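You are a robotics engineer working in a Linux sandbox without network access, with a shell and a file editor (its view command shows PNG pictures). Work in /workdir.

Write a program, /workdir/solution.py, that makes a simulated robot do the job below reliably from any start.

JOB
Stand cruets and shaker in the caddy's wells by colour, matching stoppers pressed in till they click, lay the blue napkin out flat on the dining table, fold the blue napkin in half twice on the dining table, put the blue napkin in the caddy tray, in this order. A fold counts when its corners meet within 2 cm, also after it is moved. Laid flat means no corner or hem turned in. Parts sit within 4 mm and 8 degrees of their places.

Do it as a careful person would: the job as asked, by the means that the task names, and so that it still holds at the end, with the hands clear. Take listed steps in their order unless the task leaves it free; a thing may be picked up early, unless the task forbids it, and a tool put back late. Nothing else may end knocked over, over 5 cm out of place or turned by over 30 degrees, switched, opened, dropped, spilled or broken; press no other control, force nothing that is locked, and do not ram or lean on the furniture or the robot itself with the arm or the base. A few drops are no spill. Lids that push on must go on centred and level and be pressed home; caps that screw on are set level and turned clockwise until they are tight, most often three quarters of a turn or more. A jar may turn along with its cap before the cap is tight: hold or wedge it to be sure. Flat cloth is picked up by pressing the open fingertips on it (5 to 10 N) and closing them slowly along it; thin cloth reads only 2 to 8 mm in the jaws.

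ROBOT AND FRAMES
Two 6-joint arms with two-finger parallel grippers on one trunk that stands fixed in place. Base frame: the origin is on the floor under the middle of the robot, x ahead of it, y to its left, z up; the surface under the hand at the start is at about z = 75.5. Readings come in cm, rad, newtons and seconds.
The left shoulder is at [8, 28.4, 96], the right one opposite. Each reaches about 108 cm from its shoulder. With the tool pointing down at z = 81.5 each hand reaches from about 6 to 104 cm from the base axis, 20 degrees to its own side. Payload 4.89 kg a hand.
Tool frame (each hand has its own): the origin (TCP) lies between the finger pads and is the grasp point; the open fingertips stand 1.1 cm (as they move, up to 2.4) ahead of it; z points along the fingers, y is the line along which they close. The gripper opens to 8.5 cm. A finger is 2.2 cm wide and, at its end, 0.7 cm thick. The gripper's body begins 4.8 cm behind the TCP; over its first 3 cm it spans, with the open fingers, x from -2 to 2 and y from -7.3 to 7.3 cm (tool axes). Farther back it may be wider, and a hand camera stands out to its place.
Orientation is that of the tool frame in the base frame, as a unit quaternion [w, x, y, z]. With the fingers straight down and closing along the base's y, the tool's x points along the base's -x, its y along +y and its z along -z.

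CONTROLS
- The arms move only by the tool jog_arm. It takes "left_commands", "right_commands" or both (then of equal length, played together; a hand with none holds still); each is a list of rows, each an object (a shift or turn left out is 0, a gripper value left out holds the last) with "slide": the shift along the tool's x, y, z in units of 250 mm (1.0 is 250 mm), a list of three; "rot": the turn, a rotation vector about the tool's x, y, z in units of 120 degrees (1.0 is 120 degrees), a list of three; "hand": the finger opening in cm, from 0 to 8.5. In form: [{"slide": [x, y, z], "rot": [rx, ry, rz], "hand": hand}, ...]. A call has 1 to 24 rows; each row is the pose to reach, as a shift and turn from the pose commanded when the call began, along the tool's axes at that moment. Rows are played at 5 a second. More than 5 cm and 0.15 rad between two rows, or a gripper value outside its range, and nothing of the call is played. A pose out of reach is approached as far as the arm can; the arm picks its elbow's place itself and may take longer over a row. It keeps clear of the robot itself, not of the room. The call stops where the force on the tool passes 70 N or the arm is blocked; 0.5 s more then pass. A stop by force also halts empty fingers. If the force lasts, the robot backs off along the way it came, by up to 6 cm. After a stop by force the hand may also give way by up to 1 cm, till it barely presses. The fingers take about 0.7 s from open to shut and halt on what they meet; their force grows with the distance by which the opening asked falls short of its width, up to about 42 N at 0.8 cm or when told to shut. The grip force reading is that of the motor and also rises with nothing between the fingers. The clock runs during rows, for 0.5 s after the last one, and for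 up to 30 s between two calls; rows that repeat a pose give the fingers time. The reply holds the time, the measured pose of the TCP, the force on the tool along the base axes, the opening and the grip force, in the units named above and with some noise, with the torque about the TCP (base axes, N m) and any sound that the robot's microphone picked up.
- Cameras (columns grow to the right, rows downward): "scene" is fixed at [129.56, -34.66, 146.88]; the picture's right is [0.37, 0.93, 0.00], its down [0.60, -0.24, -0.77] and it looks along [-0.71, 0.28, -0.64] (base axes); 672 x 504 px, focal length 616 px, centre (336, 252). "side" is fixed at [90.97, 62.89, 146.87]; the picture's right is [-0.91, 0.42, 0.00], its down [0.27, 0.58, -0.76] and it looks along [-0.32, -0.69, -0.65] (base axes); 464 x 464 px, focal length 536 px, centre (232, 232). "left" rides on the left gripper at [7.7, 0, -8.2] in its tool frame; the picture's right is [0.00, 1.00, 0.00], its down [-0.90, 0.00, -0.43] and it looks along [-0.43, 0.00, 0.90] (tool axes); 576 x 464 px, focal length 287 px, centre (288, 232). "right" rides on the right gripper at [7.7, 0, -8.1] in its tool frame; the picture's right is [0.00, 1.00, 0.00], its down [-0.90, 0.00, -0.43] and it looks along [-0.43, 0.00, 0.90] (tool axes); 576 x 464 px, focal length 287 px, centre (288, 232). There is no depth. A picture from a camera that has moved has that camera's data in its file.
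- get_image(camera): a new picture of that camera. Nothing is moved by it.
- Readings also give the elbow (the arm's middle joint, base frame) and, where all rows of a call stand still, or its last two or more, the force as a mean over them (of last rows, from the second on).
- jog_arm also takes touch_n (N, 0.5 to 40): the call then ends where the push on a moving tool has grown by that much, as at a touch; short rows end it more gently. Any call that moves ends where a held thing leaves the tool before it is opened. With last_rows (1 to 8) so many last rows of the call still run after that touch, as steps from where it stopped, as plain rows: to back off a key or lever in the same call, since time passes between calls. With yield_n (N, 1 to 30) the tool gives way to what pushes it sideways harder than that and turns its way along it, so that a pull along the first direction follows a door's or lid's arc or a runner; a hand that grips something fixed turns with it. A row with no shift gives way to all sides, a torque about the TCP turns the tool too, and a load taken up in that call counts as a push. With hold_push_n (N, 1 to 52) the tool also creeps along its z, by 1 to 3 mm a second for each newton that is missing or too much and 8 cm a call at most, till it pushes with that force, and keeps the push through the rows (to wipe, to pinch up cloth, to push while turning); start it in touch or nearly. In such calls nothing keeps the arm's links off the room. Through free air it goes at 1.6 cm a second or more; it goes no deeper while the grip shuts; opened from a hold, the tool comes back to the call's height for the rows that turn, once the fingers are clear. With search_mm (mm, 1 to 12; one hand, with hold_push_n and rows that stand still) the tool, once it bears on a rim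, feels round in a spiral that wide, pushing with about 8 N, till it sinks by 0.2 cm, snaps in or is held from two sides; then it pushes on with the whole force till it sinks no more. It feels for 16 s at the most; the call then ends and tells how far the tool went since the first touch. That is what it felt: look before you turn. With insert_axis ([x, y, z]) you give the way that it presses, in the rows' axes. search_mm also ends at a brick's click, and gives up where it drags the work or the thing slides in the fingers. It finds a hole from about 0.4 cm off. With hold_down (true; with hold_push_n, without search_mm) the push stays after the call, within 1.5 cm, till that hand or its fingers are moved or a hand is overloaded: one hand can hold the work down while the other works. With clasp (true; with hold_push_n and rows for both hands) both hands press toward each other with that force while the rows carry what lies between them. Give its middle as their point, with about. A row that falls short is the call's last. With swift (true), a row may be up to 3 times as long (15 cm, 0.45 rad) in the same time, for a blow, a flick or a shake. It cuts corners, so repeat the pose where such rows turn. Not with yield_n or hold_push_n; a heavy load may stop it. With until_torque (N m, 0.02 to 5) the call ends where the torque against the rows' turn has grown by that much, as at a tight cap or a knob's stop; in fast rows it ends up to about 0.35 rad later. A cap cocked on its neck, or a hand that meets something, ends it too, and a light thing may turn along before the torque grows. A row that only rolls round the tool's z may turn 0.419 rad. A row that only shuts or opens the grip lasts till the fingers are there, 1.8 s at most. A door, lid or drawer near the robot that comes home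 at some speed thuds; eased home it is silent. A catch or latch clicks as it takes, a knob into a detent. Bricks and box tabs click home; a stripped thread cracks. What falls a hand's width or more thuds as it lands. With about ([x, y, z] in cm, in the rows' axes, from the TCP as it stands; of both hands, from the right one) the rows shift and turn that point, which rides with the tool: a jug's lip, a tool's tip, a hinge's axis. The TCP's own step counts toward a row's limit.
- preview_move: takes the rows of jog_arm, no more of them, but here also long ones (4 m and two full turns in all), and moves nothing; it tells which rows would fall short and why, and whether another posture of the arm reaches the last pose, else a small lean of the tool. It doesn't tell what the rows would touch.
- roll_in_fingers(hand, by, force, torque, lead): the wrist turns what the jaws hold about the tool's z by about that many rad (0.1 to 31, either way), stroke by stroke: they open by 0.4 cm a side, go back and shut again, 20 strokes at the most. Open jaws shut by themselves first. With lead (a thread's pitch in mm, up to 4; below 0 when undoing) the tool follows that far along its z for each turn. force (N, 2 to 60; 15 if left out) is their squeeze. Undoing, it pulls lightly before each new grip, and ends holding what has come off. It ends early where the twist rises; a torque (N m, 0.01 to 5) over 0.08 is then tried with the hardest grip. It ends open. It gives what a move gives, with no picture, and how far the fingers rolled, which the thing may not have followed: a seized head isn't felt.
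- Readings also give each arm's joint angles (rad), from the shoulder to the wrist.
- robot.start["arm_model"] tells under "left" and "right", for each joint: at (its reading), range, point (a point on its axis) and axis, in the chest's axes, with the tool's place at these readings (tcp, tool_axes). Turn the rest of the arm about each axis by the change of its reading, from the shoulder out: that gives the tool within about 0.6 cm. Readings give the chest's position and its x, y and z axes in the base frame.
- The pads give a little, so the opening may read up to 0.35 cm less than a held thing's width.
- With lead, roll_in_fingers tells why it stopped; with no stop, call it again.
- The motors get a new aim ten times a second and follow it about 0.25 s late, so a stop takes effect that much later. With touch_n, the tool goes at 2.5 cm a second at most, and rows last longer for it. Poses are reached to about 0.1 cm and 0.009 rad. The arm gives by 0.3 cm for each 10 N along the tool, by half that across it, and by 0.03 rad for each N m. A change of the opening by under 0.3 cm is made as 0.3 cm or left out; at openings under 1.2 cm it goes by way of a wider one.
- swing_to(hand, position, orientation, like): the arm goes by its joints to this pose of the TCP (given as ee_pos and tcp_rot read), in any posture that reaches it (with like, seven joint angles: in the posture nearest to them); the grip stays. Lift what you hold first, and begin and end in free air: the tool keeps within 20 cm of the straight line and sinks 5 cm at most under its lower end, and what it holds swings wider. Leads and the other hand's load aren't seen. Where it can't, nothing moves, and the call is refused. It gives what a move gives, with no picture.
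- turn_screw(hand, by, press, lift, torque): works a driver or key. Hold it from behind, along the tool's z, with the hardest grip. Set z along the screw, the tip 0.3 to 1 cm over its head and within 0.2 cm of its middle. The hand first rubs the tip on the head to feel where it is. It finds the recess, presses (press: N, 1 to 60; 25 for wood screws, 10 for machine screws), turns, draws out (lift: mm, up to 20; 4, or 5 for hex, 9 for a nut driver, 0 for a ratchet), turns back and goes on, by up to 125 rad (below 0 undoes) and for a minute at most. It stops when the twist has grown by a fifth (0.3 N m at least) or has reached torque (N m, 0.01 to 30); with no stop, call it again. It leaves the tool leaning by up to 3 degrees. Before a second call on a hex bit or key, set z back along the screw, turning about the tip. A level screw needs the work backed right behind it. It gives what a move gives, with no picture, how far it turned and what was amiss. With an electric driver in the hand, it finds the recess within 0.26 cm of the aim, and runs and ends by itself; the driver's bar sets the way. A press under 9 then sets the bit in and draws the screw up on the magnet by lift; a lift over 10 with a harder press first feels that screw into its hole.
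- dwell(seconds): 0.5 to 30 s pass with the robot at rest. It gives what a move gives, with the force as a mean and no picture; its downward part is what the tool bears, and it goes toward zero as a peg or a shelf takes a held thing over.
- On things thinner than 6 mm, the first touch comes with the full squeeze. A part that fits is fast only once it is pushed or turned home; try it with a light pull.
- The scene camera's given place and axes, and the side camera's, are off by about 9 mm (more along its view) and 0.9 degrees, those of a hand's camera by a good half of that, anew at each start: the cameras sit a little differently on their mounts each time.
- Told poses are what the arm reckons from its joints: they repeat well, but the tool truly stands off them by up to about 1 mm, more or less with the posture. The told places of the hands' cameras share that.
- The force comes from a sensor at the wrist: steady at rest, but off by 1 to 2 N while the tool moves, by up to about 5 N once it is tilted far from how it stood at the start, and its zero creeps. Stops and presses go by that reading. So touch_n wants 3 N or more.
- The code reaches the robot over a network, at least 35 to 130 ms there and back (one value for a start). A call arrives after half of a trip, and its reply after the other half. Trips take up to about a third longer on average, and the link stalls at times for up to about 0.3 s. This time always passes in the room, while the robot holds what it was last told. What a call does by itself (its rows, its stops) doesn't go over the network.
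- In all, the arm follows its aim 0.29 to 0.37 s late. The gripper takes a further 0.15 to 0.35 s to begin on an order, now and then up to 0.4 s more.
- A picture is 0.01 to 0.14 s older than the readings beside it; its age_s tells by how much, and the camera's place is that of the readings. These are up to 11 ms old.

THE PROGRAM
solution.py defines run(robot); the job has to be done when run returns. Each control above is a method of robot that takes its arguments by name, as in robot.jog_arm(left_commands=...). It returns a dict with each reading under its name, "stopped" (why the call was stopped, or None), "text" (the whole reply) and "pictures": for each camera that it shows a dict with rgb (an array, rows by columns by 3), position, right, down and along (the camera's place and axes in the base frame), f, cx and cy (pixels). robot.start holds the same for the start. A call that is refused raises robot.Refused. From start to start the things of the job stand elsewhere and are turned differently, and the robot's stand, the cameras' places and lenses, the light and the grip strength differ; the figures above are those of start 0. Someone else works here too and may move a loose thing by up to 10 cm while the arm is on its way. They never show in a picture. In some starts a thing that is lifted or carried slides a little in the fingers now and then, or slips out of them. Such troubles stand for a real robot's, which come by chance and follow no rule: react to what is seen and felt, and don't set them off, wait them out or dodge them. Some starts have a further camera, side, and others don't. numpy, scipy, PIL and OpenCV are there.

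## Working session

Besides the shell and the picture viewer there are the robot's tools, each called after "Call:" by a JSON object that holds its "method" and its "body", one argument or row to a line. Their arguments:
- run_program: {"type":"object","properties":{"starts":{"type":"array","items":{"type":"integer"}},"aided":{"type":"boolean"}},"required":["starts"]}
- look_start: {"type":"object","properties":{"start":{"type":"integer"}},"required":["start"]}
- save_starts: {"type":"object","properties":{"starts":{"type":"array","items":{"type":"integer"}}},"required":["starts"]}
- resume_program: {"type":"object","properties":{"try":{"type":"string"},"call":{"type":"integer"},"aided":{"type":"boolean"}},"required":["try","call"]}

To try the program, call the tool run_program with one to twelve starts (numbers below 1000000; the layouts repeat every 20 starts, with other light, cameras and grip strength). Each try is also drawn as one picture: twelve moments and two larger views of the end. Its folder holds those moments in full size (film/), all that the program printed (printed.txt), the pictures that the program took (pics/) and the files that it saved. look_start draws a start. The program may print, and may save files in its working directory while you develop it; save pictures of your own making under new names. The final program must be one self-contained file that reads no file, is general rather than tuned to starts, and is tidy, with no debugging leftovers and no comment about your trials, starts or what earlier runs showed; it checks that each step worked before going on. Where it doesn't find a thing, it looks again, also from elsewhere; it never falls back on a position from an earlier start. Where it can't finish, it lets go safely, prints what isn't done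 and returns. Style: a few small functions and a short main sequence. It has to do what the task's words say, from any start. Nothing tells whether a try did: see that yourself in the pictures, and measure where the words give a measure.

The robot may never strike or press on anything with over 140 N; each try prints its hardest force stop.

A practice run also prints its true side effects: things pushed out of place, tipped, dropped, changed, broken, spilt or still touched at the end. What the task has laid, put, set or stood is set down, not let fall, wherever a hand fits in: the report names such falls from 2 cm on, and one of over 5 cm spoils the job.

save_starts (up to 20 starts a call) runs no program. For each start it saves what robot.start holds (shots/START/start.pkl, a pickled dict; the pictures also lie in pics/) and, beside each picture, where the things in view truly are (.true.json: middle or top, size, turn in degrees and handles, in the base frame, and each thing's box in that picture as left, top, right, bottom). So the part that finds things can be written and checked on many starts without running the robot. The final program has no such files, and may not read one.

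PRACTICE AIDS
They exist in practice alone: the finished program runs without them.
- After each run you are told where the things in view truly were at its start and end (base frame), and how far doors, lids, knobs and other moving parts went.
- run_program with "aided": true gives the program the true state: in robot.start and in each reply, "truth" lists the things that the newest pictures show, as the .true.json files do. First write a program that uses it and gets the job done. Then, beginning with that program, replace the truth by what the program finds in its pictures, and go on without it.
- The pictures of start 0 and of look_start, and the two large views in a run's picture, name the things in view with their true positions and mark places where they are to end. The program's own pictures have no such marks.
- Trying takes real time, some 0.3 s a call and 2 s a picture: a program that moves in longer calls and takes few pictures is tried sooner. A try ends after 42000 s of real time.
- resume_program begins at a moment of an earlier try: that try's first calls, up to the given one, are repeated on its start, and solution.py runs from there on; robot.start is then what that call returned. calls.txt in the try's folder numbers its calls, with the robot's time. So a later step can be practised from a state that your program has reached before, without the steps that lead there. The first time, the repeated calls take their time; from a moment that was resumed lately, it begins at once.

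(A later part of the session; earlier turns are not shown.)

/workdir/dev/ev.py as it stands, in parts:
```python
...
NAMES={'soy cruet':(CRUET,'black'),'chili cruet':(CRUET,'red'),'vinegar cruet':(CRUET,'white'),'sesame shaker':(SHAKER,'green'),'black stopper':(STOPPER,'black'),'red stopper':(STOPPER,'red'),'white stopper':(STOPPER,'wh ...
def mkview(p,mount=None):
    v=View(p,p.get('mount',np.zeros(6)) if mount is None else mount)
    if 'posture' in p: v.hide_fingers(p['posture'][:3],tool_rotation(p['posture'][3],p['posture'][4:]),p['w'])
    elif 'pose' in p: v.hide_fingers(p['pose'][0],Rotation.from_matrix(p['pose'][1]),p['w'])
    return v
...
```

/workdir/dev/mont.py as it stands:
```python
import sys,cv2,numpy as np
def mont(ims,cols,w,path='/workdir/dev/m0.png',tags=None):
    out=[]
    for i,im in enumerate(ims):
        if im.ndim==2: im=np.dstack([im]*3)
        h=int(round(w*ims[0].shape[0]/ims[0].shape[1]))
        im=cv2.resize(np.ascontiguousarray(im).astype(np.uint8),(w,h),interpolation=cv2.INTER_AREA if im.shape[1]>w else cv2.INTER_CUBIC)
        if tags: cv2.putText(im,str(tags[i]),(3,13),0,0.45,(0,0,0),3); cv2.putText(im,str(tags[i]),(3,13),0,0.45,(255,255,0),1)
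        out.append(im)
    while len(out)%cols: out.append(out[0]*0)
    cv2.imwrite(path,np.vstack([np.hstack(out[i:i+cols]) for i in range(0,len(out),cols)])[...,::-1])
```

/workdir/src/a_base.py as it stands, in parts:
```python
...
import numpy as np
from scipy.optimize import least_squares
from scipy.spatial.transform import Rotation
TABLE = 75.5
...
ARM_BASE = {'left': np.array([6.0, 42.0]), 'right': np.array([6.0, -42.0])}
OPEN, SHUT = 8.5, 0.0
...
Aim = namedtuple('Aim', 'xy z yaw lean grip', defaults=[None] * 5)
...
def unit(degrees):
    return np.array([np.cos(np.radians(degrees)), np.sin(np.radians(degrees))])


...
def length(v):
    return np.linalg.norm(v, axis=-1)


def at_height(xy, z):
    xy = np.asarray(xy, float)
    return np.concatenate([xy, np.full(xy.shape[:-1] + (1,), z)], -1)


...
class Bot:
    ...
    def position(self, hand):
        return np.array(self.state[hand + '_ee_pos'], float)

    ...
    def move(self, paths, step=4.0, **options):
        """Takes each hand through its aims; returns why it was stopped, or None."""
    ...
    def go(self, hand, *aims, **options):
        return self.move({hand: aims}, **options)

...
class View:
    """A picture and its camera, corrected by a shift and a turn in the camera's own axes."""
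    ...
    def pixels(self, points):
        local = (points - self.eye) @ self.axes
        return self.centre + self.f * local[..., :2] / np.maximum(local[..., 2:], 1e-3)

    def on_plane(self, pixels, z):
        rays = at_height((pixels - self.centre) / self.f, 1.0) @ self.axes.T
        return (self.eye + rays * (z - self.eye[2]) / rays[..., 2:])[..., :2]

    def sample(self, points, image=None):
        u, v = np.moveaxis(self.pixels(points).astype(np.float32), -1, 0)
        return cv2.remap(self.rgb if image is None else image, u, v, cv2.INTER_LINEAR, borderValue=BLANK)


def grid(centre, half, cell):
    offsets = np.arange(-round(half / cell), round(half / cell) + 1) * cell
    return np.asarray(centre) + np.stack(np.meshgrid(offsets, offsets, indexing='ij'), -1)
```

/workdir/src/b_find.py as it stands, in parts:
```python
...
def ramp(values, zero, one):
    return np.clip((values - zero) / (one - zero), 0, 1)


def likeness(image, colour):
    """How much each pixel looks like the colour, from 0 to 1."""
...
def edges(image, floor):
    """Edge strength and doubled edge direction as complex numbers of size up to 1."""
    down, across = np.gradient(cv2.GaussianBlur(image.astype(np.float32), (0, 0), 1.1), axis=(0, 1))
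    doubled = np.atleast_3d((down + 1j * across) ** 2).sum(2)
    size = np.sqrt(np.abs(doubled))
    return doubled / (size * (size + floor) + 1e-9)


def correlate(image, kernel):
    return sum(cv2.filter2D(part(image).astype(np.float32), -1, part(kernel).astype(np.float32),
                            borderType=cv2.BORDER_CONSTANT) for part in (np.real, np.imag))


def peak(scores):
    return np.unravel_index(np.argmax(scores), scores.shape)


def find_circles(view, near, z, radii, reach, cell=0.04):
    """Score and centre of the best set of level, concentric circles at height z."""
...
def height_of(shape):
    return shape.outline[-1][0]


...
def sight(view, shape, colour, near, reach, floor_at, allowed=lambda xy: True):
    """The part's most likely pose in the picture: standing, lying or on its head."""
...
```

View /workdir/start0/pics/000_scene.png

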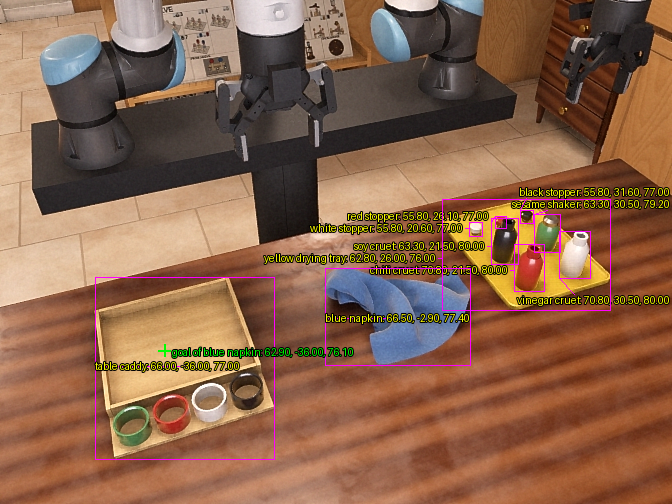

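```bash
cd /workdir; cat dev/lib0.py; for i in 3 4 5 6 7; do echo "--- e$i"; cat dev/e$i.py; done
```

```text
import numpy as np, time, pickle
from scipy.spatial.transform import Rotation as Rot
DOWN=np.diag([-1.,1,-1])
def rz(a): return Rot.from_euler('z',a,degrees=True).as_matrix()
def rx(a): return Rot.from_euler('x',a,degrees=True).as_matrix()
def ry(a): return Rot.from_euler('y',a,degrees=True).as_matrix()
class Bot:
    def __init__(s,robot):
        s.r=robot; s.s=dict(robot.start); s.log=[]; s.n=0
    def upd(s,rep):
        s.s.update(rep); return rep
    def pose(s,h):
        q=s.s[h+'_tcp_rot']
        return np.array(s.s[h+'_ee_pos'],float),Rot.from_quat([q[1],q[2],q[3],q[0]]).as_matrix()
    def truth(s,name):
        for t in s.s['truth'] if isinstance(s.s['truth'],list) else s.s['truth']['things']:
            if t['name']==name: return t
    def rows(s,h,path):
        p0,R0=s.pose(h); out=[]
        for p,R,g in path:
            r={'slide':list(map(float,R0.T@(np.array(p)-p0)/25)),'rot':list(map(float,Rot.from_matrix(R0.T@R).as_rotvec()/np.radians(120)))}
            if g is not None: r['hand']=float(g)
            out.append(r)
        return out
    def play(s,paths,**kw):
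        n=max(len(p) for p in paths.values())
        paths={h:p+[p[-1]]*(n-len(p)) for h,p in paths.items()}
        for i in range(0,n,24):
            rep=s.upd(s.r.jog_arm(**{h+'_commands':s.rows(h,p[i:i+24]) for h,p in paths.items()},**kw))
            if rep['stopped']: break
        return rep
    def move(s,step=4.,hold=0,kw={},**goals):
        n=1;G={}
        for h,g in goals.items():
            p0,R0=s.pose(h); p,R,w=(list(g)+[None,None])[:3]
            p=p0 if p is None else np.array(p,float); R=R0 if R is None else R
            rv=Rot.from_matrix(R0.T@R).as_rotvec(); G[h]=(p0,R0,p,rv,w)
            n=max(n,int(np.ceil(np.linalg.norm(p-p0)/step)),int(np.ceil(np.linalg.norm(rv)/0.13)))
        paths={h:[(p0+(p-p0)*k,R0@Rot.from_rotvec(rv*k).as_matrix(),w) for k in list(np.arange(1,n+1)/n)+[1]*hold] for h,(p0,R0,p,rv,w) in G.items()}
        return s.play(paths,**kw)
    def pic(s,cam,tag=''):
        rep=s.upd(s.r.get_image(camera=cam)); p=dict(rep['pictures'][cam])
        p['tag']=tag; p['cam']=cam; p['truth']=rep.get('truth')
        if cam in('left','right'): p['pose']=s.pose(cam); p['w']=s.s[cam+'_grip_width']
        s.log.append(p); return p
    def save(s): pickle.dump(s.log,open('log.pkl','wb'))
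    def say(s,tag,h=None):
        o=[tag,'t=%.1f'%s.s['t'],s.s.get('stopped')]
        for k in ([h] if h else ['left','right']): o+=[k,s.s[k+'_ee_pos'],s.s[k+'_ft_force'],s.s[k+'_grip_width'],s.s[k+'_grip_force']]
        print(*o)
TZ=75.5
def tip(w): return float(np.interp(w,[0,2.5,4,6,8.5],[2.38,2.37,2.26,1.89,1.07]))
def nap(b,tag):
    t=b.truth('blue napkin'); print(' ',tag,t and (t['own_corners'],t['top_z'],t['lies_open']))
    return np.array(t['own_corners']) if t else None
def snap(b,tag,cams=('scene','side')):
    for c in cams: b.pic(c,tag)
    b.say(tag); return nap(b,tag)
def Y(a): return rz(a)@DOWN
def P(xy,z): return np.array([xy[0],xy[1],z],float)
import cv2
def lean(yaw,deg,az=0):
    return rz(az)@ry(-deg)@rz(-az)@Y(yaw)
def ray(p,uv):
    uv=np.atleast_2d(uv).astype(float)
    return p['along']+np.outer((uv[:,0]+.5-p['cx'])/p['f'],p['right'])+np.outer((uv[:,1]+.5-p['cy'])/p['f'],p['down'])
def onz(p,uv,z):
    d=ray(p,uv); return p['position']+d*((z-p['position'][2])/d[:,2])[:,None]
def blue(rgb):
    f=cv2.GaussianBlur(rgb.astype(np.float32),(0,0),1)
    return ((f[...,2]-f[...,0])/(f[...,2]+f[...,0]+20)>0.1).astype(np.uint8)
def outline(p,z=75.7):
    c=max(cv2.findContours(blue(p['rgb']),cv2.RETR_EXTERNAL,cv2.CHAIN_APPROX_NONE)[0],key=cv2.contourArea)[:,0]
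    return onz(p,c,z)[:,:2]
def quad(p):
    o=outline(p)
    return np.array([o[np.argmax(o@d)] for d in ([-1,-1],[-1,1],[1,1],[1,-1])])
def touch(b,h,xy,R,W,z0=None):
    z=TZ+tip(W)
    b.move(**{h:(P(xy,z+(z0 or 1.2)),R,W)})
    b.move(**{h:(P(xy,z-0.6),R,W)},step=0.3,kw=dict(touch_n=4))
def pinch(b,hs,ws,F=7):
    b.play({h:[(*b.pose(h),w) for w in ws[h]] for h in hs},hold_push_n=F)
def prev(b,tag,**g):
    r=b.r.preview_move(**{h+'_commands':b.rows(h,[(p,R,None) for p,R in v]) for h,v in g.items()})
    print(tag,'::',r['text'][:260].replace('\n',' | '))
    return r
--- e3
TZ=75.5
def nap(b,tag):
    t=b.truth('blue napkin'); print(tag,t and (t['own_corners'],t['top_z'],t['lies_open']))
def snap(b,tag,cams=('scene','side')):
    for c in cams: b.pic(c,tag)
    b.say(tag); nap(b,tag)
def run(robot):
    b=Bot(robot)
    t0=time.time()
    RR=rz(90)@DOWN; RL=rz(90)@DOWN
    b.move(right=([72,-14,100],rz(45)@DOWN),left=([68,7,100],RL),step=2); snap(b,'up')
    b.move(right=([66,-16,112],rz(45)@DOWN),left=([66,7,112],RL),step=2); snap(b,'up2')
    for k in range(4):
        p,R=b.pose('left')
        b.move(left=(p+[0,1,0],R),step=0.5,hold=3); b.say('stretch')
    snap(b,'stretched',('scene','side','left','right'))
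    print(time.time()-t0)
    b.save()
--- e4
TZ=75.5
def nap(b,tag):
    t=b.truth('blue napkin'); print(tag,t and (t['own_corners'],t['top_z'],t['lies_open']))
def snap(b,tag,cams=('scene','side')):
    for c in cams: b.pic(c,tag)
    b.say(tag); nap(b,tag)
def run(robot):
    b=Bot(robot)
    t0=time.time()
    RR=rz(45)@DOWN; RL=rz(90)@DOWN
    yl,yr=8,-16.5
    b.move(right=([52,yr,105],RR),left=([52,yl,105],RL),step=2); snap(b,'a',('side',))
    b.move(right=([64,yr,92],RR),left=([64,yl,92],RL),step=2); snap(b,'b',('side',))
    b.move(right=([76,yr,80],RR),left=([76,yl,80],RL),step=2); snap(b,'c',('side',))
    b.move(right=([80,yr,78.4],RR),left=([80,yl,78.4],RL),step=1); snap(b,'d',('scene','side','left','right'))
    b.move(right=(None,None,4),left=(None,None,4),hold=3); snap(b,'open',('left','right'))
    b.move(right=([80,yr,90],RR),left=([80,yl,90],RL),step=2); snap(b,'up',('left','right'))
    b.move(right=([70,-12,105],DOWN,8.5),left=([66,25,105],DOWN,8.5),step=4); snap(b,'away',('scene','side','right'))
    print(time.time()-t0)
    b.save()
--- e5
def run(robot):
    b=Bot(robot)
    t0=time.time()
    RR=Y(-90); RL=Y(90)
    C=np.array([81.0,11.1]); D=np.array([84.5,-16.3])
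    c=C+[-0.7,-0.5]; d=D+[-0.7,0.7]
    b.move(right=(P(d,84),RR,0),left=(P(c,84),RL,0)); snap(b,'above',('left','right'))
    b.move(right=(P(d,79),RR,0),left=(P(c,79),RL,0))
    b.move(right=(P(d,77.9),RR,0),left=(P(c,77.9),RL,0),step=0.4,hold=2); snap(b,'press',())
    b.move(right=(P(d+[1.5,-1.5],77.9),RR,0),left=(P(c+[2.5,1.5],77.9),RL,0),step=0.4); snap(b,'slide',('left','right'))
    b.move(right=(P(d+[1.5,-1.5],84),RR,3),left=(P(c+[2.5,1.5],84),RL,3),step=2); K=snap(b,'up',('left','right','scene'))
    A,B,C,D=K[:,:2]
    c=C+[-1.2,-1.3]; d=D+[-1.2,1.3]
    b.move(right=(P(d,79),RR,3),left=(P(c,79),RL,3))
    b.move(right=(P(d,77.85),RR,3),left=(P(c,77.85),RL,3),step=0.4,hold=2); snap(b,'press',('left','right'))
    b.play({'right':[(P(d,77.9),RR,w) for w in (2,1.2,0,0)],'left':[(P(c,77.9),RL,w) for w in (2,1.2,0,0)]}); snap(b,'pinch',('left','right'))
    b.move(right=(P(d+[-2,0],84),RR),left=(P(c+[-2,0],84),RL),step=1); snap(b,'lift',('left','right','scene','side'))
    print(time.time()-t0)
    b.save()
--- e6
def run(robot):
    b=Bot(robot)
    t0=time.time()
    RR=Y(-90); RL=Y(90)
    K=snap(b,'s',('scene',)); A,B,C,D=K[:,:2]
    pl,_=b.pose('left'); pr,_=b.pose('right')
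    u=(A+B-C-D); u/=np.linalg.norm(u); v=np.array([u[1],-u[0]])
    a=A-u*2.0+v*1.3; bb=B-u*2.0-v*1.3
    print(a,bb)
    for f,z in ((0.25,87),(0.5,88.5),(0.75,85),(1,78.8)):
        b.move(right=(P(pr[:2]+(a-pr[:2])*f,z),RR),left=(P(pl[:2]+(bb-pl[:2])*f,z),RL),step=1.5); snap(b,'f%s'%f,('right',))
    snap(b,'down',('left','scene','side'))
    b.move(right=(None,None,6),left=(None,None,6),hold=1); snap(b,'open',('left','right'))
    b.move(right=(P(a,86),RR),left=(P(bb,86),RL),step=1.5); snap(b,'up',('left','right'))
    b.move(right=([66,-8,100],DOWN,8.5),left=([66,25,105],DOWN,8.5),step=4); snap(b,'away',('scene','side','right'))
    print(time.time()-t0)
    b.save()
--- e7
def run(robot):
    b=Bot(robot)
    t0=time.time()
    K=snap(b,'s',('scene',)); A,B,C,D=K[:,:2]
    v=(B+C-A-D); v/=np.linalg.norm(v); u=np.array([v[1],-v[0]])
    R=Y(np.degrees(np.arctan2(u[1],u[0])))
    g=(B+C)/2+u*7.0-v*1.2+[0,0.2]
    e=(A+D)/2+u*7.0+v*2.3
    b.move(right=([62,-35,105],DOWN,8.5),left=(P(g,88),R,3.2)); snap(b,'above',('left',))
    b.move(left=(P(g,79),R,3.2))
    b.move(left=(P(g,77),R,3.2),step=0.3,kw=dict(touch_n=4)); snap(b,'touch',('left',))
    p,_=b.pose('left')
    b.play({'left':[(p,R,w) for w in (3.2,3.2,0,0)]},hold_push_n=7); snap(b,'pinch',('left',))
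    for f,z in ((0.1,83),(0.25,87),(0.5,88.5),(0.75,85),(1,79.0)):
        b.move(left=(P(g+(e-g)*f,z),R),step=1.5); snap(b,'f%s'%f,('scene',))
    snap(b,'down',('left','side'))
    b.move(left=(None,None,6),hold=1); snap(b,'open',('left',))
    b.move(left=(P(e,88),R),step=1.5); snap(b,'up',('left','scene'))
    print(time.time()-t0)
    b.save()
```

```bash
cd /workdir; for i in 2 8 9 10 11 12 13; do echo "--- e$i"; cat dev/e$i.py; done; cat dev/show.py; ls runs/007_start0 runs/007_start0/pics | head -60
```

```text
--- e2
TZ=75.5
def nap(b,tag):
    t=b.truth('blue napkin'); print(tag,t and (t['own_corners'],t['top_z'],t['lies_open']))
def run(robot):
    b=Bot(robot)
    b.move(right=([55,-17,80],DOWN),left=([60,10,100],DOWN))
    for w in (8.5,6,4,2.5,0):
        b.move(right=([55,-17,78.6],DOWN,w),hold=4)
        b.move(right=([55,-17,75.8],DOWN,w),step=0.2,kw=dict(touch_n=4)); b.say('touch %s'%w,'right')
        b.upd(robot.dwell(seconds=0.5)); b.say(' rest','right')
    b.move(right=([55,-17,90],DOWN,4))
    # corner D
    R=rz(45)@DOWN
    b.move(right=([75,-6.6,86],R,4)); b.pic('right','above D'); 
    b.move(right=([75,-6.6,80],R,4))
    b.move(right=([75,-6.6,76.5],R,4),step=0.3,kw=dict(touch_n=4)); b.say('touch','right'); b.pic('right','touch')
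    p,R=b.pose('right')
    t0=time.time()
    b.play({'right':[(p,R,w) for w in [4,4,4,3.6,3.2,2.8,2.4,2,1.6,1.2,0,0,0,0]]},hold_push_n=7); b.say('pinch','right'); print(time.time()-t0); b.pic('right','pinched'); b.pic('scene'); nap(b,'pinched')
    b.move(right=(p+[0,0,5],R,0),step=1); b.say('lift','right'); b.pic('right','lift'); b.pic('scene'); nap(b,'lift')
    R=rz(90)@DOWN
    b.move(left=([65.5,8.5,88],R,5)); b.pic('left','above C')
    b.move(left=([65.5,8.5,80],R,5))
    b.move(left=([65.5,8.5,76.5],R,5),step=0.3,kw=dict(touch_n=4)); b.say('touch','left'); b.pic('left','touch')
    p,R=b.pose('left')
    b.play({'left':[(p,R,w) for w in [5,5,4.5,4,3.6,3.2,2.8,2.4,2,1.6,1.2,0,0,0,0]]},hold_push_n=7); b.say('pinch','left'); b.pic('left','pinched'); b.pic('scene'); nap(b,'pinched')
    b.move(left=(p+[0,0,5],R,0),step=1); b.say('lift','left'); b.pic('left','lift'); b.pic('scene'); nap(b,'lift')
    b.save()
--- e8
def lean(yaw,deg,az=0):
    return rz(az)@ry(-deg)@rz(-az)@Y(yaw)
def prev(b,tag,**g):
    r=b.r.preview_move(**{h+'_commands':b.rows(h,[(p,R,None) for p,R in v]) for h,v in g.items()})
    print(tag,'::',r['text'][:400].replace('\n',' | '))
    return r
def run(robot):
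    b=Bot(robot)
    b.move(left=([60,20,100],lean(0,70,-90)),right=([66,-8,98],DOWN,0)); b.pic('left'); b.pic('scene')
    b.move(right=([66,-8,98],Y(90),0)); b.pic('left')
    b.move(left=([58,15,95],DOWN,3),right=([71,-15,95],DOWN,3))
    for y in (9,-19):
      for ln in (0,15,22,30):
        for yaw in (0,160):
            r=prev(b,'y %s lean %s yaw %s'%(y,ln,yaw),left=[([54,y+8,92],lean(0,ln)),([59,y,90],lean(0,ln))],right=[([76,y-8,92],Y(yaw)),([71,y,90],Y(yaw))])
    print(r)
    for d in (12,14,16):
        prev(b,'side %s'%d,left=[([60,d/2+3,90],Y(-90)),([60,d/2,90],Y(-90))],right=[([60,-d/2-3,90],Y(90)),([60,-d/2,90],Y(90))])
    b.save()
--- e9
def run(robot):
    b=Bot(robot)
    t0=time.time()
    Q=quad(b.pic('right')); print(Q); K=nap(b,'s'); A,B,C,D=K[:,:2]
    Q=Q+(A-Q[0]); print(Q)
    v=np.array([-0.02,1.]); u=np.array([1,0.02])
    W=2.6
    gn=np.array([57.0,8.4])+u*1.2-v*(W/2+0.7); gf=Q[2]-u*1.3-v*(W/2+0.7)
    RN=lean(0,28); RF=Y(165)
    b.move(right=(P(gf+[6,-6],92),Y(90),W),left=(P(gn+[-4,6],90),RN,W))
    b.move(right=(P(gf,84),RF,W),left=(P(gn,84),RN,W)); snap(b,'above',('left','right','scene'))
    b.move(right=(P(gf,79),RF,W),left=(P(gn,79.2),RN,W))
    b.move(left=(P(gn,77),RN,W),step=0.3,kw=dict(touch_n=4))
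    b.move(right=(P(gf,77),RF,W),step=0.3,kw=dict(touch_n=4)); snap(b,'touch',('left','right'))
    pl,_=b.pose('left'); pr,_=b.pose('right')
    b.play({'left':[(pl,RN,w) for w in (W,W,0,0)],'right':[(pr,RF,w) for w in (W,W,0,0)]},hold_push_n=7); snap(b,'pinch',('left','right'))
    en=np.array([58.0,-20.4])+u*1.2+v*3.6; ef=Q[3]-u*1.3+v*3.6
    for f,z in ((0.1,82),(0.25,86),(0.5,88),(0.75,85),(1,79.0)):
        b.move(left=(P(gn+(en-gn)*f,z+0.25),RN),right=(P(gf+(ef-gf)*f,z),RF),step=1.5); snap(b,'f%s'%f,('scene',))
    snap(b,'down',('left','right'))
    b.move(left=(None,None,7),right=(None,None,7),hold=1); snap(b,'open',('left','right'))
    b.move(left=(P(en+[-3,3],88),RN),right=(P(ef,88),RF),step=1.5); snap(b,'up',('left','scene'))
    print(time.time()-t0)
    b.save()
--- e10
def run(robot):
    b=Bot(robot)
    t0=time.time()
    gl=np.array([58.6,8.5-1.0-1.75]); gr=np.array([60.0,-20.2+0.9+1.3])
    b.move(right=(P(gr,84),DOWN,2.6),left=(P(gl,84),DOWN,3.5))
    touch(b,'left',gl,DOWN,3.5); touch(b,'right',gr,DOWN,2.6); snap(b,'touch',('left','right'))
    pinch(b,['left','right'],{'left':[3.5,3.5,0,0],'right':[2.6,2.6,0,0]}); snap(b,'pinch',('left','right'))
    b.move(right=(P(gr,82),DOWN),left=(P(gl,82),DOWN),step=1); snap(b,'lift',('left','right','side'))
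    b.move(right=(P(gr,78.1),DOWN),left=(P(gl,78.1),DOWN),step=1)
    pinch(b,['left','right'],{'left':[0,0,3.5,3.5],'right':[0,0,2.6,2.6]},4); snap(b,'spread',('left','right'))
    gl2=gl+[7,0]; gr2=gr+[7,0]
    b.move(right=(P(gr,82),DOWN),left=(P(gl,82),DOWN),step=2)
    b.move(right=(P(gr2,82),DOWN,2.6),left=(P(gl2,82),DOWN,3.5),step=2); snap(b,'above2',('left','right'))
    touch(b,'left',gl2,DOWN,3.5); touch(b,'right',gr2,DOWN,2.6); snap(b,'touch',('left','right'))
    pinch(b,['left','right'],{'left':[3.5,3.5,2.8,2.1,1.4,0,0],'right':[2.6,2.6,2.1,1.7,1.3,0,0]},12); snap(b,'pinch',('left','right'))
    b.move(right=(P(gr2,82),DOWN),left=(P(gl2,82),DOWN),step=1); snap(b,'lift',('left','right','side'))
    print(time.time()-t0)
    b.save()
--- e11
def run(robot):
    b=Bot(robot)
    t0=time.time()
    b.move(right=([66,-25,90],Y(-90),3.5),left=([66,15,92],Y(90),3.5))
    tests=[('left',(60.2,6.5),3.5,7,0.35),('right',(62,-18.5),3.5,12,9),('left',(65,1.5),3.5,7,9),('right',(66,-13),5,7,0.7),('left',(61,-3),3.5,12,0.7),('right',(66,-8),2.6,20,0.5)]
    for h,xy,W,F,st in tests:
        R=Y(90 if h=='left' else -90)
        b.move(**{h:(P(xy,84),R,W)})
        touch(b,h,xy,R,W)
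        ws=[W,W]+list(np.arange(W-st,1.19,-st))+[0,0]
        t=b.s['t']
        pinch(b,[h],{h:ws},F); b.say('pinch %s %s %s %s dt %.1f'%(xy,W,F,st,b.s['t']-t),h)
        b.move(**{h:(P(xy,81),R)},step=1); b.pic(h,'lift'); b.say('   lift',h); nap(b,'')
        b.move(**{h:(P(xy,78.1),R)},step=1)
        pinch(b,[h],{h:[0,0,W,W]},5); b.pic(h,'spread'); nap(b,'spread')
        b.move(**{h:(P(xy,84),R)},step=2)
        b.move(**{h:([64,15 if h=='left' else -28,92],R)})
    print(time.time()-t0)
    b.save()
--- e12
def run(robot):
    b=Bot(robot)
    b.move(left=([50,15,95],Y(45)),right=([60,-45,100],DOWN))
    for ln in (55,70,80):
      for yc in (5,-15):
        prev(b,'L lean %s yc %s'%(ln,yc),left=[([42,yc+13,90],lean(90,ln/2)),([42,yc+13,77],lean(90,ln)),([42.5,yc+7,84],lean(45,ln)),([42.5,yc,88],lean(0,ln)),([42.5,yc-7,84],lean(-45,ln)),([42.5,yc-13,77.5],lean(-90,ln))])
    b.move(left=([60,45,100],DOWN),right=([50,-15,95],Y(-45)))
    for ln in (55,70,80):
      for yc in (5,-15):
       for yaw in (-90,90):
        prev(b,'R lean %s yc %s yaw %s'%(ln,yc,yaw),right=[([42,yc-13,90],lean(yaw,ln/2)),([42,yc-13,77],lean(yaw,ln))])
    b.move(right=([47,-15,92],DOWN)); b.pic('right')
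    b.move(right=([40,-15,85],lean(0,50))); b.pic('right'); b.pic('side'); b.pic('scene')
    b.save()
--- e13
def run(robot):
    b=Bot(robot)
    t0=time.time()
    b.move(right=([62,-28,90],DOWN,6),left=([62,15,92],DOWN,6))
    tests=[('left',(59,-2),6,7,0.6),('right',(60,-10),6,7,9),('left',(59,-6),8,7,0.7),('right',(60,-6),4.5,7,0.5),('left',(59.5,-8),6,10,9),('right',(68,-6),6,7,0.6),('left',(59.5,-4),5,5,0.5)]
    for h,xy,W,F,st in tests:
        R=DOWN
        b.move(**{h:(P(xy,82),R,W)})
        touch(b,h,xy,R,W); b.pic(h,'touch'); K0=np.array(b.truth('blue napkin')['own_corners'])
        ws=[W,W]+list(np.arange(W-st,1.19,-st))+[0,0]
        t=b.s['t']
        pinch(b,[h],{h:ws},F); b.say('pinch %s W%s F%s st%s dt %.1f'%(xy,W,F,st,b.s['t']-t),h); b.pic(h,'pinch')
        K=np.array(b.truth('blue napkin')['own_corners']); print('   dy A D B C',(K-K0)[[0,3,1,2],1].round(1))
        pinch(b,[h],{h:[0,0,W/2,W,W]},5); b.pic(h,'spread')
        K=np.array(b.truth('blue napkin')['own_corners']); print('   back A D B C',(K-K0)[[0,3,1,2],1].round(1))
        b.move(**{h:(P(xy,83),R)},step=2)
        b.move(**{h:([62,15 if h=='left' else -28,90],R)})
    print(time.time()-t0)
    b.save()
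import pickle,sys,glob,cv2,numpy as np
def sheet(P,out,cols=4,w=480):
    ims=[]
    for p in P:
        im=p['rgb'][...,::-1].copy(); h=int(w*0.8)
        s=min(w/im.shape[1],h/im.shape[0]); im=cv2.resize(im,None,fx=s,fy=s,interpolation=cv2.INTER_AREA)
        c=np.zeros((h,w,3),np.uint8); c[:im.shape[0],:im.shape[1]]=im[:h,:w]
        cv2.putText(c,p.get('cam','')+' '+str(p.get('tag','')),(4,16),0,0.5,(0,255,0),1); ims.append(c)
    while len(ims)%cols: ims.append(ims[0]*0)
    cv2.imwrite(out,np.vstack([np.hstack(ims[i:i+cols]) for i in range(0,len(ims),cols)]))
if __name__=='__main__':
    d=sorted(glob.glob('runs/%s*'%sys.argv[1]))[-1] if sys.argv[1]!='last' else sorted(glob.glob('runs/*'))[-1]
    L=pickle.load(open(d+'/log.pkl','rb'))
    sl=slice(*[int(x) if x else None for x in sys.argv[2].split(':')]) if len(sys.argv)>2 else slice(None)
    sheet(L[sl],'dev/m0.png',int(sys.argv[3]) if len(sys.argv)>3 else 4,int(sys.argv[4]) if len(sys.argv)>4 else 400)
    print(d,len(L))
runs/007_start0:
calls.txt
film
film.png
log.pkl
pics
printed.txt
solution.py

runs/007_start0/pics:
121_side.json
121_side.png
122_scene.json
122_scene.png
124_right.json
124_right.png
126_right.json
126_right.png
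128_right.json
128_right.png
131_right.json
131_right.png
132_left.json
132_left.png
133_scene.json
133_scene.png
134_side.json
134_side.png
136_left.json
136_left.png
137_right.json
137_right.png
139_left.json
139_left.png
140_right.json
140_right.png
143_scene.json
143_scene.png
144_side.json
144_side.png
145_right.json
145_right.png
```

```bash
cd /workdir; python - <<'E'
import sys; sys.path.insert(0,'dev')
from ev import *
import json
ims=[];tags=[]
for s in range(20):
    st=pickle.load(open(f'shots/{s}/start.pkl','rb'))
    T=json.load(open(glob.glob(f'shots/{s}/pics/*scene.true.json')[0]))
    T=T if isinstance(T,list) else T['things']
    n=[t for t in T if t['name']=='blue napkin'][0]
    print(s,list(st['pictures']),n['centre'],np.round(np.array(n['own_corners'])[:,:2]-n['centre'][:2],1).tolist())
    v=View(st['pictures']['right'],np.zeros(6))
    ims.append(v.rgb); tags.append(s)
print(n)
mont(ims,5,320,tags=tags)
E
```

```text
0 ['scene', 'right', 'left', 'side'] [66.5, -2.9, 77.4] [[-8.9, -6.2], [-6.5, 2.8], [-2.2, 14.2], [10.7, -5.8]]
1 ['scene', 'right', 'left', 'side'] [66.5, 2.1, 77.4] [[-8.9, -6.2], [-6.5, 2.8], [-2.2, 14.2], [10.7, -5.8]]
2 ['scene', 'right', 'left', 'side'] [76.5, -2.9, 77.4] [[-8.9, -6.2], [-6.5, 2.8], [-2.2, 14.2], [10.7, -5.8]]
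3 ['scene', 'right', 'left', 'side'] [66.5, -2.9, 77.4] [[-8.9, -6.2], [-6.5, 2.8], [-2.2, 14.2], [10.7, -5.8]]
4 ['scene', 'right', 'left', 'side'] [66.5, -2.9, 77.4] [[-8.9, -6.2], [-6.5, 2.8], [-2.2, 14.2], [10.7, -5.8]]
5 ['scene', 'right', 'left', 'side'] [66.5, -7.9, 77.4] [[-8.9, -6.2], [-6.5, 2.8], [-2.2, 14.2], [10.7, -5.8]]
6 ['scene', 'right', 'left', 'side'] [66.5, -2.9, 77.4] [[-8.9, -6.2], [-6.5, 2.8], [-2.2, 14.2], [10.7, -5.8]]
7 ['scene', 'right', 'left', 'side'] [71.5, 2.1, 77.4] [[-8.9, -6.2], [-6.5, 2.8], [-2.2, 14.2], [10.7, -5.8]]
8 ['scene', 'right', 'left', 'side'] [76.5, -7.9, 77.4] [[-8.9, -6.2], [-6.5, 2.8], [-2.2, 14.2], [10.7, -5.8]]
9 ['scene', 'right', 'left', 'side'] [66.5, -12.9, 77.4] [[-8.9, -6.2], [-6.5, 2.8], [-2.2, 14.2], [10.7, -5.8]]
10 ['scene', 'right', 'left', 'side'] [66.5, -2.9, 77.4] [[-8.9, -6.2], [-6.5, 2.8], [-2.2, 14.2], [10.7, -5.8]]
11 ['scene', 'right', 'left', 'side'] [66.5, 2.1, 77.4] [[-8.9, -6.2], [-6.5, 2.8], [-2.2, 14.2], [10.7, -5.8]]
12 ['scene', 'right', 'left', 'side'] [71.5, 7.1, 77.4] [[-8.9, -6.2], [-6.5, 2.8], [-2.2, 14.2], [10.7, -5.8]]
13 ['scene', 'right', 'left', 'side'] [66.5, -12.8, 77.4] [[-8.9, -6.3], [-6.5, 2.7], [-2.2, 14.2], [10.7, -5.8]]
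14 ['scene', 'right', 'left', 'side'] [66.5, -2.9, 77.4] [[-8.9, -6.2], [-6.5, 2.8], [-2.2, 14.2], [10.7, -5.8]]
15 ['scene', 'right', 'left', 'side'] [66.5, -12.8, 77.4] [[-8.9, -6.3], [-6.5, 2.7], [-2.2, 14.2], [10.7, -5.8]]
16 ['scene', 'right', 'left', 'side'] [66.5, -7.8, 77.4] [[-8.9, -6.3], [-6.5, 2.7], [-2.2, 14.2], [10.7, -5.8]]
17 ['scene', 'right', 'left', 'side'] [66.5, -2.9, 77.4] [[-8.9, -6.2], [-6.5, 2.8], [-2.2, 14.2], [10.7, -5.8]]
18 ['scene', 'right', 'left', 'side'] [66.5, 7.1, 77.4] [[-8.9, -6.2], [-6.5, 2.8], [-2.2, 14.2], [10.7, -5.8]]
19 ['scene', 'right', 'left', 'side'] [66.5, -2.9, 77.4] [[-8.9, -6.2], [-6.5, 2.8], [-2.2, 14.2], [10.7, -5.8]]
{'name': 'blue napkin', 'centre': [66.5, -2.9, 77.4], 'corners': [[57.6, -9.1, 75.7], [77.2, -8.7, 75.6], [76.3, 4.3, 75.8], [64.3, 11.3, 77.3]], 'top_z': 81.7, 'own_corners': [[57.6, -9.1, 75.7], [60.0, -0.1, 75.6], [64.3, 11.3, 77.3], [77.2, -8.7, 75.6]], 'lies_open': 0.33, 'box': [313, 267, 447, 363]}
```

View /workdir/dev/m0.png

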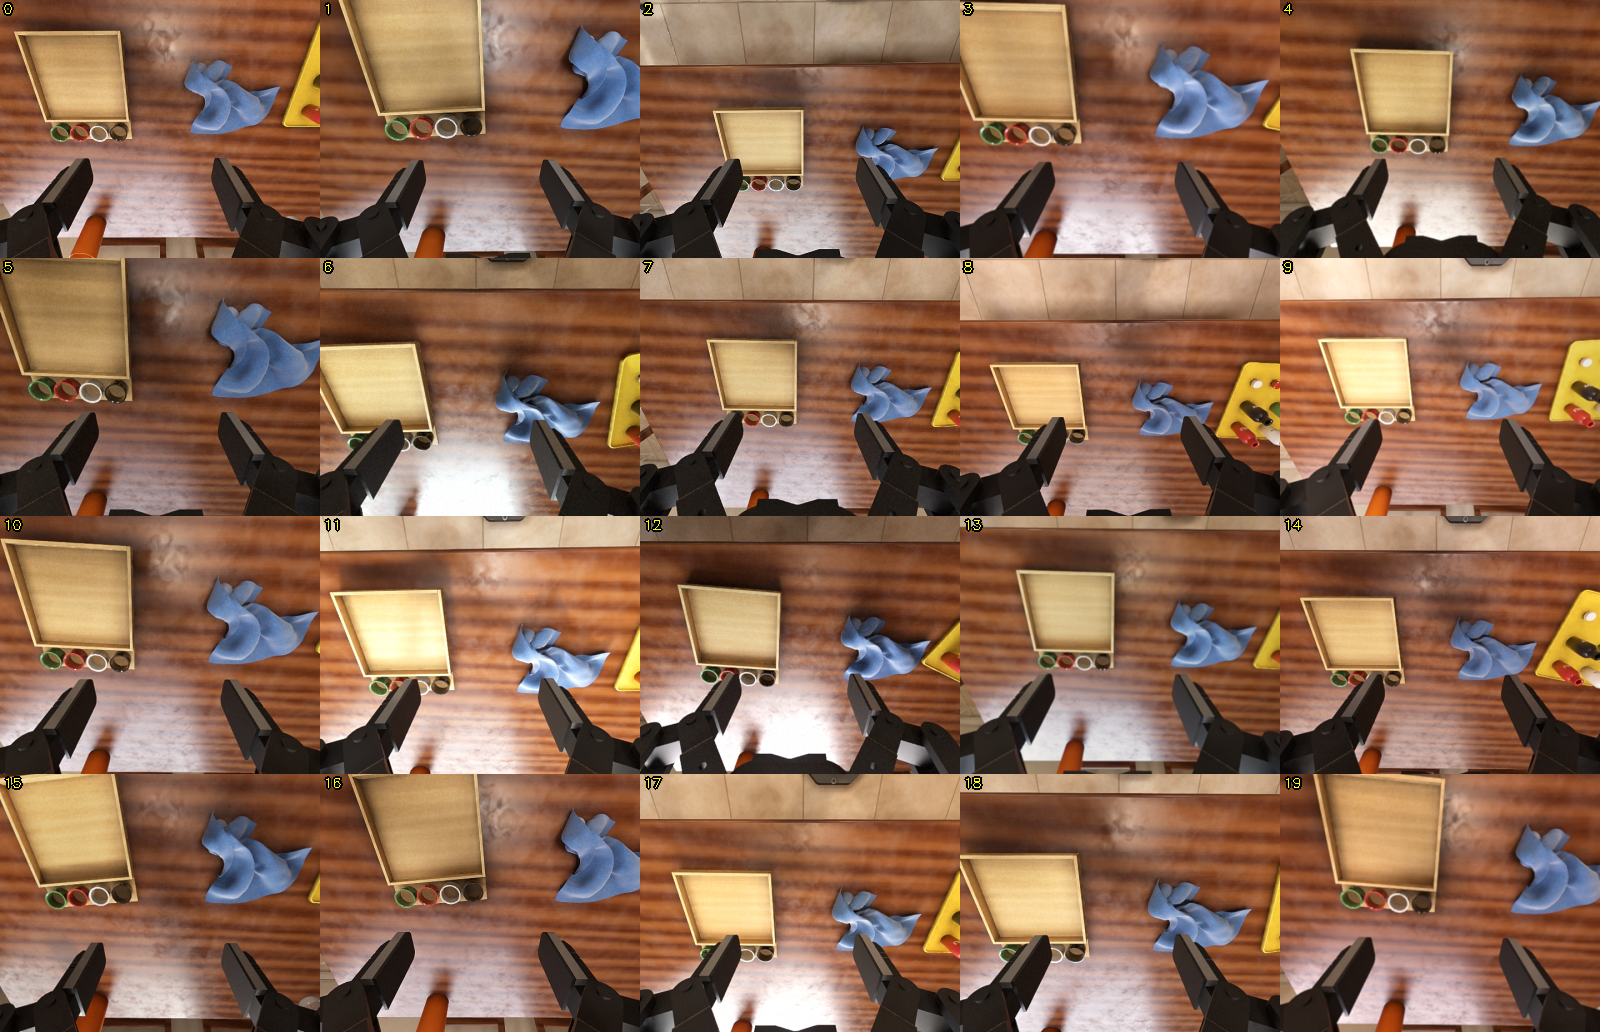

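```bash
cd /workdir; python - <<'E'
import sys; sys.path.insert(0,'dev')
from ev import *
st=pickle.load(open(f'shots/0/start.pkl','rb'))
ims=[]
for c in ('right','scene','side'):
    v=View(st['pictures'][c],np.zeros(6))
    G=at_height(grid([67,-1],17,17/250)[::-1,::-1],76.5); ims.append(v.sample(G))
mont(ims,3,500,path='dev/m1.png')
E
```

```text
(no output)
```

View /workdir/dev/m1.png

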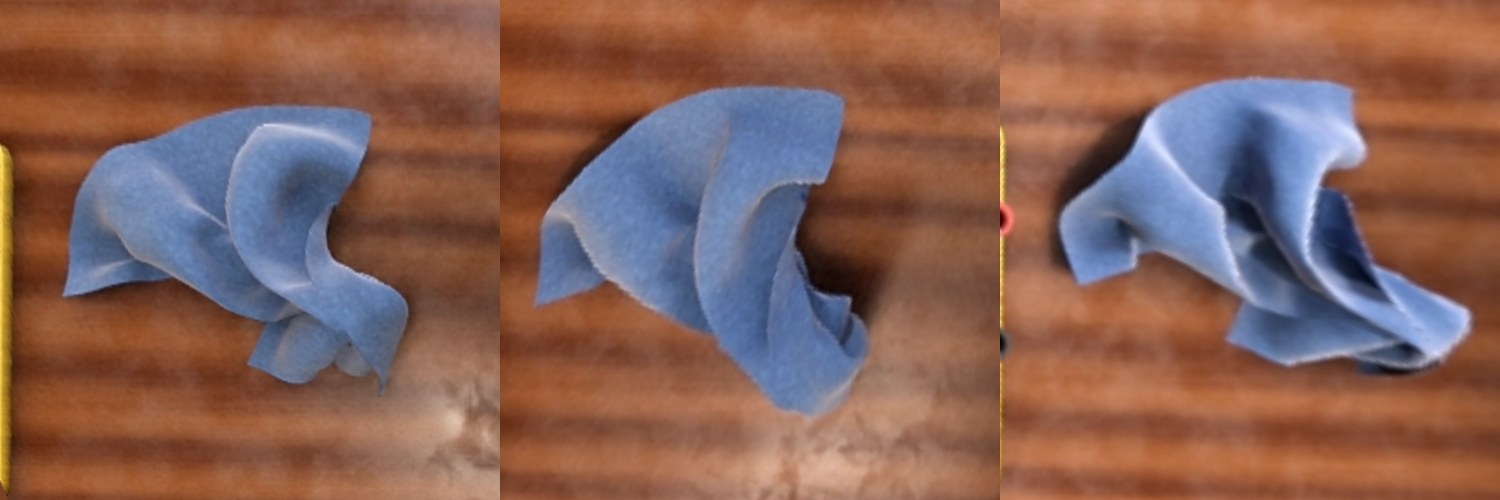

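```bash
cd /workdir; cat > src/c_survey.py <<'E'


# The caddy: a tray with a row of four wells ahead of it. Places are given from the tray's middle.
RIM, CADDY_FLOOR = TABLE + 3.0, TABLE + 0.6
TRAY_HALF, WALL = np.array([9.3, 10.0]), 0.8
WELLS = np.array([(13.3, 5.2 * k) for k in (-1.5, -0.5, 0.5, 1.5)])
RING = (2.0, 2.3)
BOTTLES = {'black': CRUET, 'red': CRUET, 'green': SHAKER, 'white': CRUET}


class Frame(namedtuple('Frame', 'origin heading')):
    """A place and a direction on the table."""

    def axes(self):
        return np.array([unit(self.heading), unit(self.heading + 90)])

    def outer(self, local):
        return self.origin + np.asarray(local) @ self.axes()

    def inner(self, xy):
        return (np.asarray(xy) - self.origin) @ self.axes().T


def match_caddy(view, near, reach, headings, cell):
    """Score and frame of the best fit of the caddy's rims to the picture's edges."""
    points = grid(near, reach + 19, cell)
    seen = edges(16 * np.sqrt(view.sample(at_height(points, RIM))), 4)
    fits = []
    for heading in headings:
        local = Frame(np.zeros(2), heading).inner(grid((0, 0), 19, cell))
        walls = abs((abs(local) - TRAY_HALF).max(-1) - WALL / 2) - WALL / 2
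        rings = abs(length(local[:, :, None] - WELLS).min(-1) - np.mean(RING)) - np.ptp(RING) / 2
        lines = edges(ramp(np.minimum(walls, rings), cell / 2, -cell / 2), 0.1)
        scores = correlate(seen, lines / abs(lines).sum()) * (length(points - near) <= reach)
        fits.append((scores.max(), Frame(points[peak(scores)], heading)))
    return max(fits, key=lambda fit: fit[0])


def find_caddy(view, near, reach):
    _, rough = match_caddy(view, near, reach, range(-180, 180, 4), 0.3)
    return match_caddy(view, rough.origin, 1.5, rough.heading + np.arange(-4, 4.1, 0.5), 0.12)


def well_colours(view, caddy):
    """Which well has which colour."""
    rings = caddy.outer(WELLS)[:, None] + np.mean(RING) * unit(np.arange(0, 360, 6)).T
    likes = [view.sample(at_height(rings, RIM - 0.2), likeness(view.rgb, colour)).mean(1) for colour in BOTTLES]
    return dict(zip(BOTTLES, linear_sum_assignment(likes, maximize=True)[1]))


def outline_of(view, colour, near, reach, z, allowed=lambda points: True):
    """The outline on the level z of the largest patch of a colour; empty if there is none."""
    cell = 0.1
    points = grid(near, reach, cell)
    patch = (likeness(view.sample(at_height(points, z), view.masked), colour) > 0.5) & allowed(points)
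    patch = cv2.morphologyEx(np.uint8(patch), cv2.MORPH_OPEN, np.ones((3, 3)))
    contours = cv2.findContours(patch, cv2.RETR_EXTERNAL, cv2.CHAIN_APPROX_NONE)[0]
    if not contours:
        return np.zeros((0, 2))
    columns, rows = max(contours, key=cv2.contourArea)[:, 0].T
    return points[rows, columns]


def area(outline):
    return cv2.contourArea(np.float32(outline)) if len(outline) else 0.0


def box_of(outline):
    """Frame and half sides of the smallest rectangle round an outline, heading most nearly along x."""
    heading = (cv2.minAreaRect(np.float32(outline))[2] + 45) % 90 - 45
    turned = Frame(np.zeros(2), heading)
    low, high = turned.inner(outline).min(0), turned.inner(outline).max(0)
    return Frame(turned.outer((low + high) / 2), heading), (high - low) / 2


def look_aim(hand, xy, height, yaw):
    """Where a hand has a place in good view from so high above the table."""
    offset = xy + unit(yaw) * (7.7 - 0.18 * height) - ARM_BASE[hand]
    within_reach = ARM_BASE[hand] + offset * min(1, 82 / length(offset))
    return Aim(within_reach, TABLE + height - 8.2, yaw, (0, 0), OPEN)


def look(bot, hand, xy, height=32, yaw=0):
    aim = look_aim(hand, xy, height, yaw)
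    bot.go(hand, Aim(z=max(bot.position(hand)[2], min(aim.z, 94))), aim, Aim())
    return bot.view(hand)


def calibrate(bot, marks):
    """Finds how the hand cameras sit on their mounts from circles (xy, z, radii) seen from three sides."""
    views = {hand: [] for hand in marks}
    for height, yaw in ((32, 0), (25, 100), (28, -100)):
        bot.move({hand: [look_aim(hand, np.mean([mark[0] for mark in marks[hand]], 0), height, yaw), Aim()]
                  for hand in marks})
        for hand in marks:
            views[hand].append(bot.view(hand).picture)
    for hand in marks:
        bot.mount[hand], _ = fit_mount(views[hand], marks[hand])


def fit_mount(pictures, marks):
    """The camera's correction under which all pictures agree on the marks' places, and how well they do."""
    fit = np.r_[np.zeros(6), np.ravel([mark[0] for mark in marks])]
    for reach in (1.8, 0.5):
        seen = []
        for picture in pictures:
            view = View(picture, fit[:6])
            for k, (_, z, radii) in enumerate(marks):
                score, xy = find_circles(view, fit[6 + 2 * k:8 + 2 * k], z, radii, reach)
                seen += [(picture, k, view.pixels(at_height(xy, z)), z)] if score > 0.15 else []

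        def misses(x):
            gaps = [View(picture, x[:6]).on_plane(pixel, z) - x[6 + 2 * k:8 + 2 * k] for picture, k, pixel, z in seen]
            return np.r_[np.ravel(gaps) / 0.05, x[:3] / 0.5, x[3:6] / 0.009]

        fit = least_squares(misses, least_squares(misses, fit, loss='soft_l1').x, loss='cauchy').x
    return fit[:6], (abs(misses(fit)[:-6]) < 3).sum() / (2 * len(pictures) * len(marks))
E
sed -i 's/from scipy.optimize import least_squares/from scipy.optimize import least_squares, linear_sum_assignment/' src/a_base.py
cat > dev/t5.py <<'E'
from ev import *
from multiprocessing import Pool
def work(f):
    L=pickle.load(open(f,'rb')); o=[f[14:25]]
    T={}
    for p in L[:6]:
        for t in p['truth']: T.setdefault(t['name'],t)
    cd=T['table caddy']; F=Frame(np.array(cd['centre'][:2]),cd['yaw']+90); F=Frame(F.outer([-3.1,0]),F.heading)
    v=mkview(L[1]); t0=time.time(); sc,c=find_caddy(v,np.array([65,-25]),30); o+=[round(time.time()-t0,1),round(float(sc),2),(c.origin-F.origin).round(1),round(c.heading-F.heading,1),list(map(int,well_colours(v,c).values()))]
    t0=time.time(); m,q=fit_mount(L[1:6:2],[(w,RIM,RING) for w in c.outer(WELLS)]); o+=[round(time.time()-t0,1),q.round(2)]
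    for p in L[1:6:2]:
        sc,c=find_caddy(mkview(p,m),c.origin,3); o+=[round(float(sc),2),(c.origin-F.origin).round(2),round(c.heading-F.heading,1)]
    marks=[];tr=[]
    for n,(sh,col) in NAMES.items():
        s=sight(mkview(L[0]),sh,col,np.array(T[n]['centre'][:2]),3,lambda xy:76.0); marks.append((s.xy,76+height_of(sh),sh.rims)); tr.append(T[n]['centre'][:2])
    ml,q=fit_mount(L[0:6:2],marks); e=np.array([find_circles(mkview(L[0],ml),t,z,r,1)[1]-t for t,(_,z,r) in zip(tr,marks)])
    o+=['\n   L',q.round(2),ml[:3].round(2),np.degrees(ml[3:]).round(2),e.round(2).tolist()]
    ol=outline_of(mkview(L[0],ml),'yellow',np.array([65,25]),35,76.5); b,h=box_of(ol); t=T['yellow drying tray']; o+=[(b.origin-t['centre'][:2]).round(1),h.round(1),round(b.heading,1),t['yaw']]
    return o
if __name__=='__main__':
    for o in Pool(2).map(work,sorted(glob.glob('/workdir/runs/020_*/log.pkl'))): print(*o)
E
cd dev; python t5.py
```

```text
020_start11 2.3 0.44 [ 0.2 -0. ] 0.0 [3, 1, 0, 2] 0.6 1.0 0.44 [ 0.04 -0.17] 0.0 0.54 [ 0.16 -0.29] 0.0 0.66 [ 0.1  -0.11] 0.0 
   L 0.95 [ 0.17 -0.43  0.11] [0.68 0.1  0.08] [[-0.04, 0.04], [-0.08, 0.08], [-0.12, 0.0], [-0.04, 0.04], [-0.04, -0.16], [0.04, -0.08], [0.28, 0.16]] [-0.   1.6] [12.3  8.4] 1.1 -89.0
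020_start12 2.2 0.39 [ 0.3 -0.6] 0.5 [3, 1, 0, 2] 0.5 0.96 0.39 [0.13 0.21] 0.0 0.4 [0.43 0.09] 0.0 0.52 [0.43 0.45] -0.5 
   L 0.95 [-0.42  0.05  0.75] [-0.04  0.06 -0.03] [[0.08, -0.04], [0.08, -0.04], [0.16, -0.04], [0.2, 0.04], [0.04, -0.04], [0.12, 0.04], [0.04, -0.08]] [-0.2  0.1] [12.1 10. ] -26.1 -116.0
020_start16 2.2 0.42 [-0.8 -0.3] 0.5 [3, 1, 0, 2] 0.6 0.96 0.42 [-0.19 -0.05] 0.5 0.5 [-0.07  0.13] 0.5 0.6 [-0.13 -0.11] 0.5 
   L 1.0 [-0.17  0.69 -0.25] [-0.42 -0.53 -0.12] [[-0.16, 0.0], [-0.28, 0.08], [-0.12, -0.08], [-0.12, 0.0], [-0.08, 0.0], [-0.04, 0.0], [-0.04, 0.0]] [-0.2  0.2] [12.3  9.7] 10.6 -80.0
020_start17 2.2 0.42 [ 0.2 -0.1] 0.0 [3, 1, 0, 2] 0.4 1.0 0.43 [0.02 0.11] 0.0 0.51 [ 0.08 -0.07] 0.5 0.62 [0.08 0.17] 0.0 
   L 0.95 [-0.72 -0.21  0.91] [-0.11 -0.25 -0.17] [[0.0, 0.04], [0.04, 0.0], [0.08, 0.0], [0.08, 0.12], [-0.04, 0.12], [0.08, 0.08], [0.04, 0.0]] [0.1 0.2] [12.5  9.9] -1.7 -92.0
020_start19 2.5 0.43 [-0.3 -0.1] 0.0 [3, 1, 0, 2] 0.5 1.0 0.44 [-0.05  0.07] 0.0 0.52 [-0.05  0.13] 0.0 0.66 [-0.05  0.01] 0.0 
   L 0.98 [ 0.08 -0.02 -0.29] [-0.04  0.08 -0.04] [[-0.08, 0.12], [-0.24, 0.04], [-0.12, -0.04], [-0.04, 0.04], [0.04, -0.12], [0.0, 0.04], [-0.04, 0.08]] [-0.2  0.2] [12.4  9.8] 5.5 -84.0
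020_start6/ 2.2 0.43 [-0.3 -0.9] 0.0 [3, 1, 0, 2] 0.6 1.0 0.45 [-0.    0.03] 0.0 0.54 [0.06 0.09] 0.0 0.64 [0.12 0.03] 0.0 
   L 1.0 [-0.06 -0.36  0.12] [ 0.72  0.15 -0.02] [[0.0, -0.04], [-0.12, 0.04], [-0.04, 0.0], [-0.08, 0.08], [-0.08, -0.08], [0.0, -0.04], [0.12, -0.04]] [-0.3  0.1] [12.3  9.9] 13.0 -77.0
020_start9/ 2.2 0.42 [-0.3  0.1] 0.0 [3, 1, 0, 2] 0.4 1.0 0.42 [-0.16 -0.2 ] 0.5 0.52 [ 0.02 -0.08] 0.5 0.66 [-0.04 -0.2 ] 0.5 
   L 1.0 [0.31 0.38 0.43] [ 0.24  0.1  -0.09] [[0.04, -0.12], [0.04, -0.04], [-0.08, -0.12], [-0.04, -0.08], [0.0, -0.2], [0.04, -0.2], [0.08, -0.24]] [-0.  -0.1] [12.4  9.9] 3.2 -87.0
```

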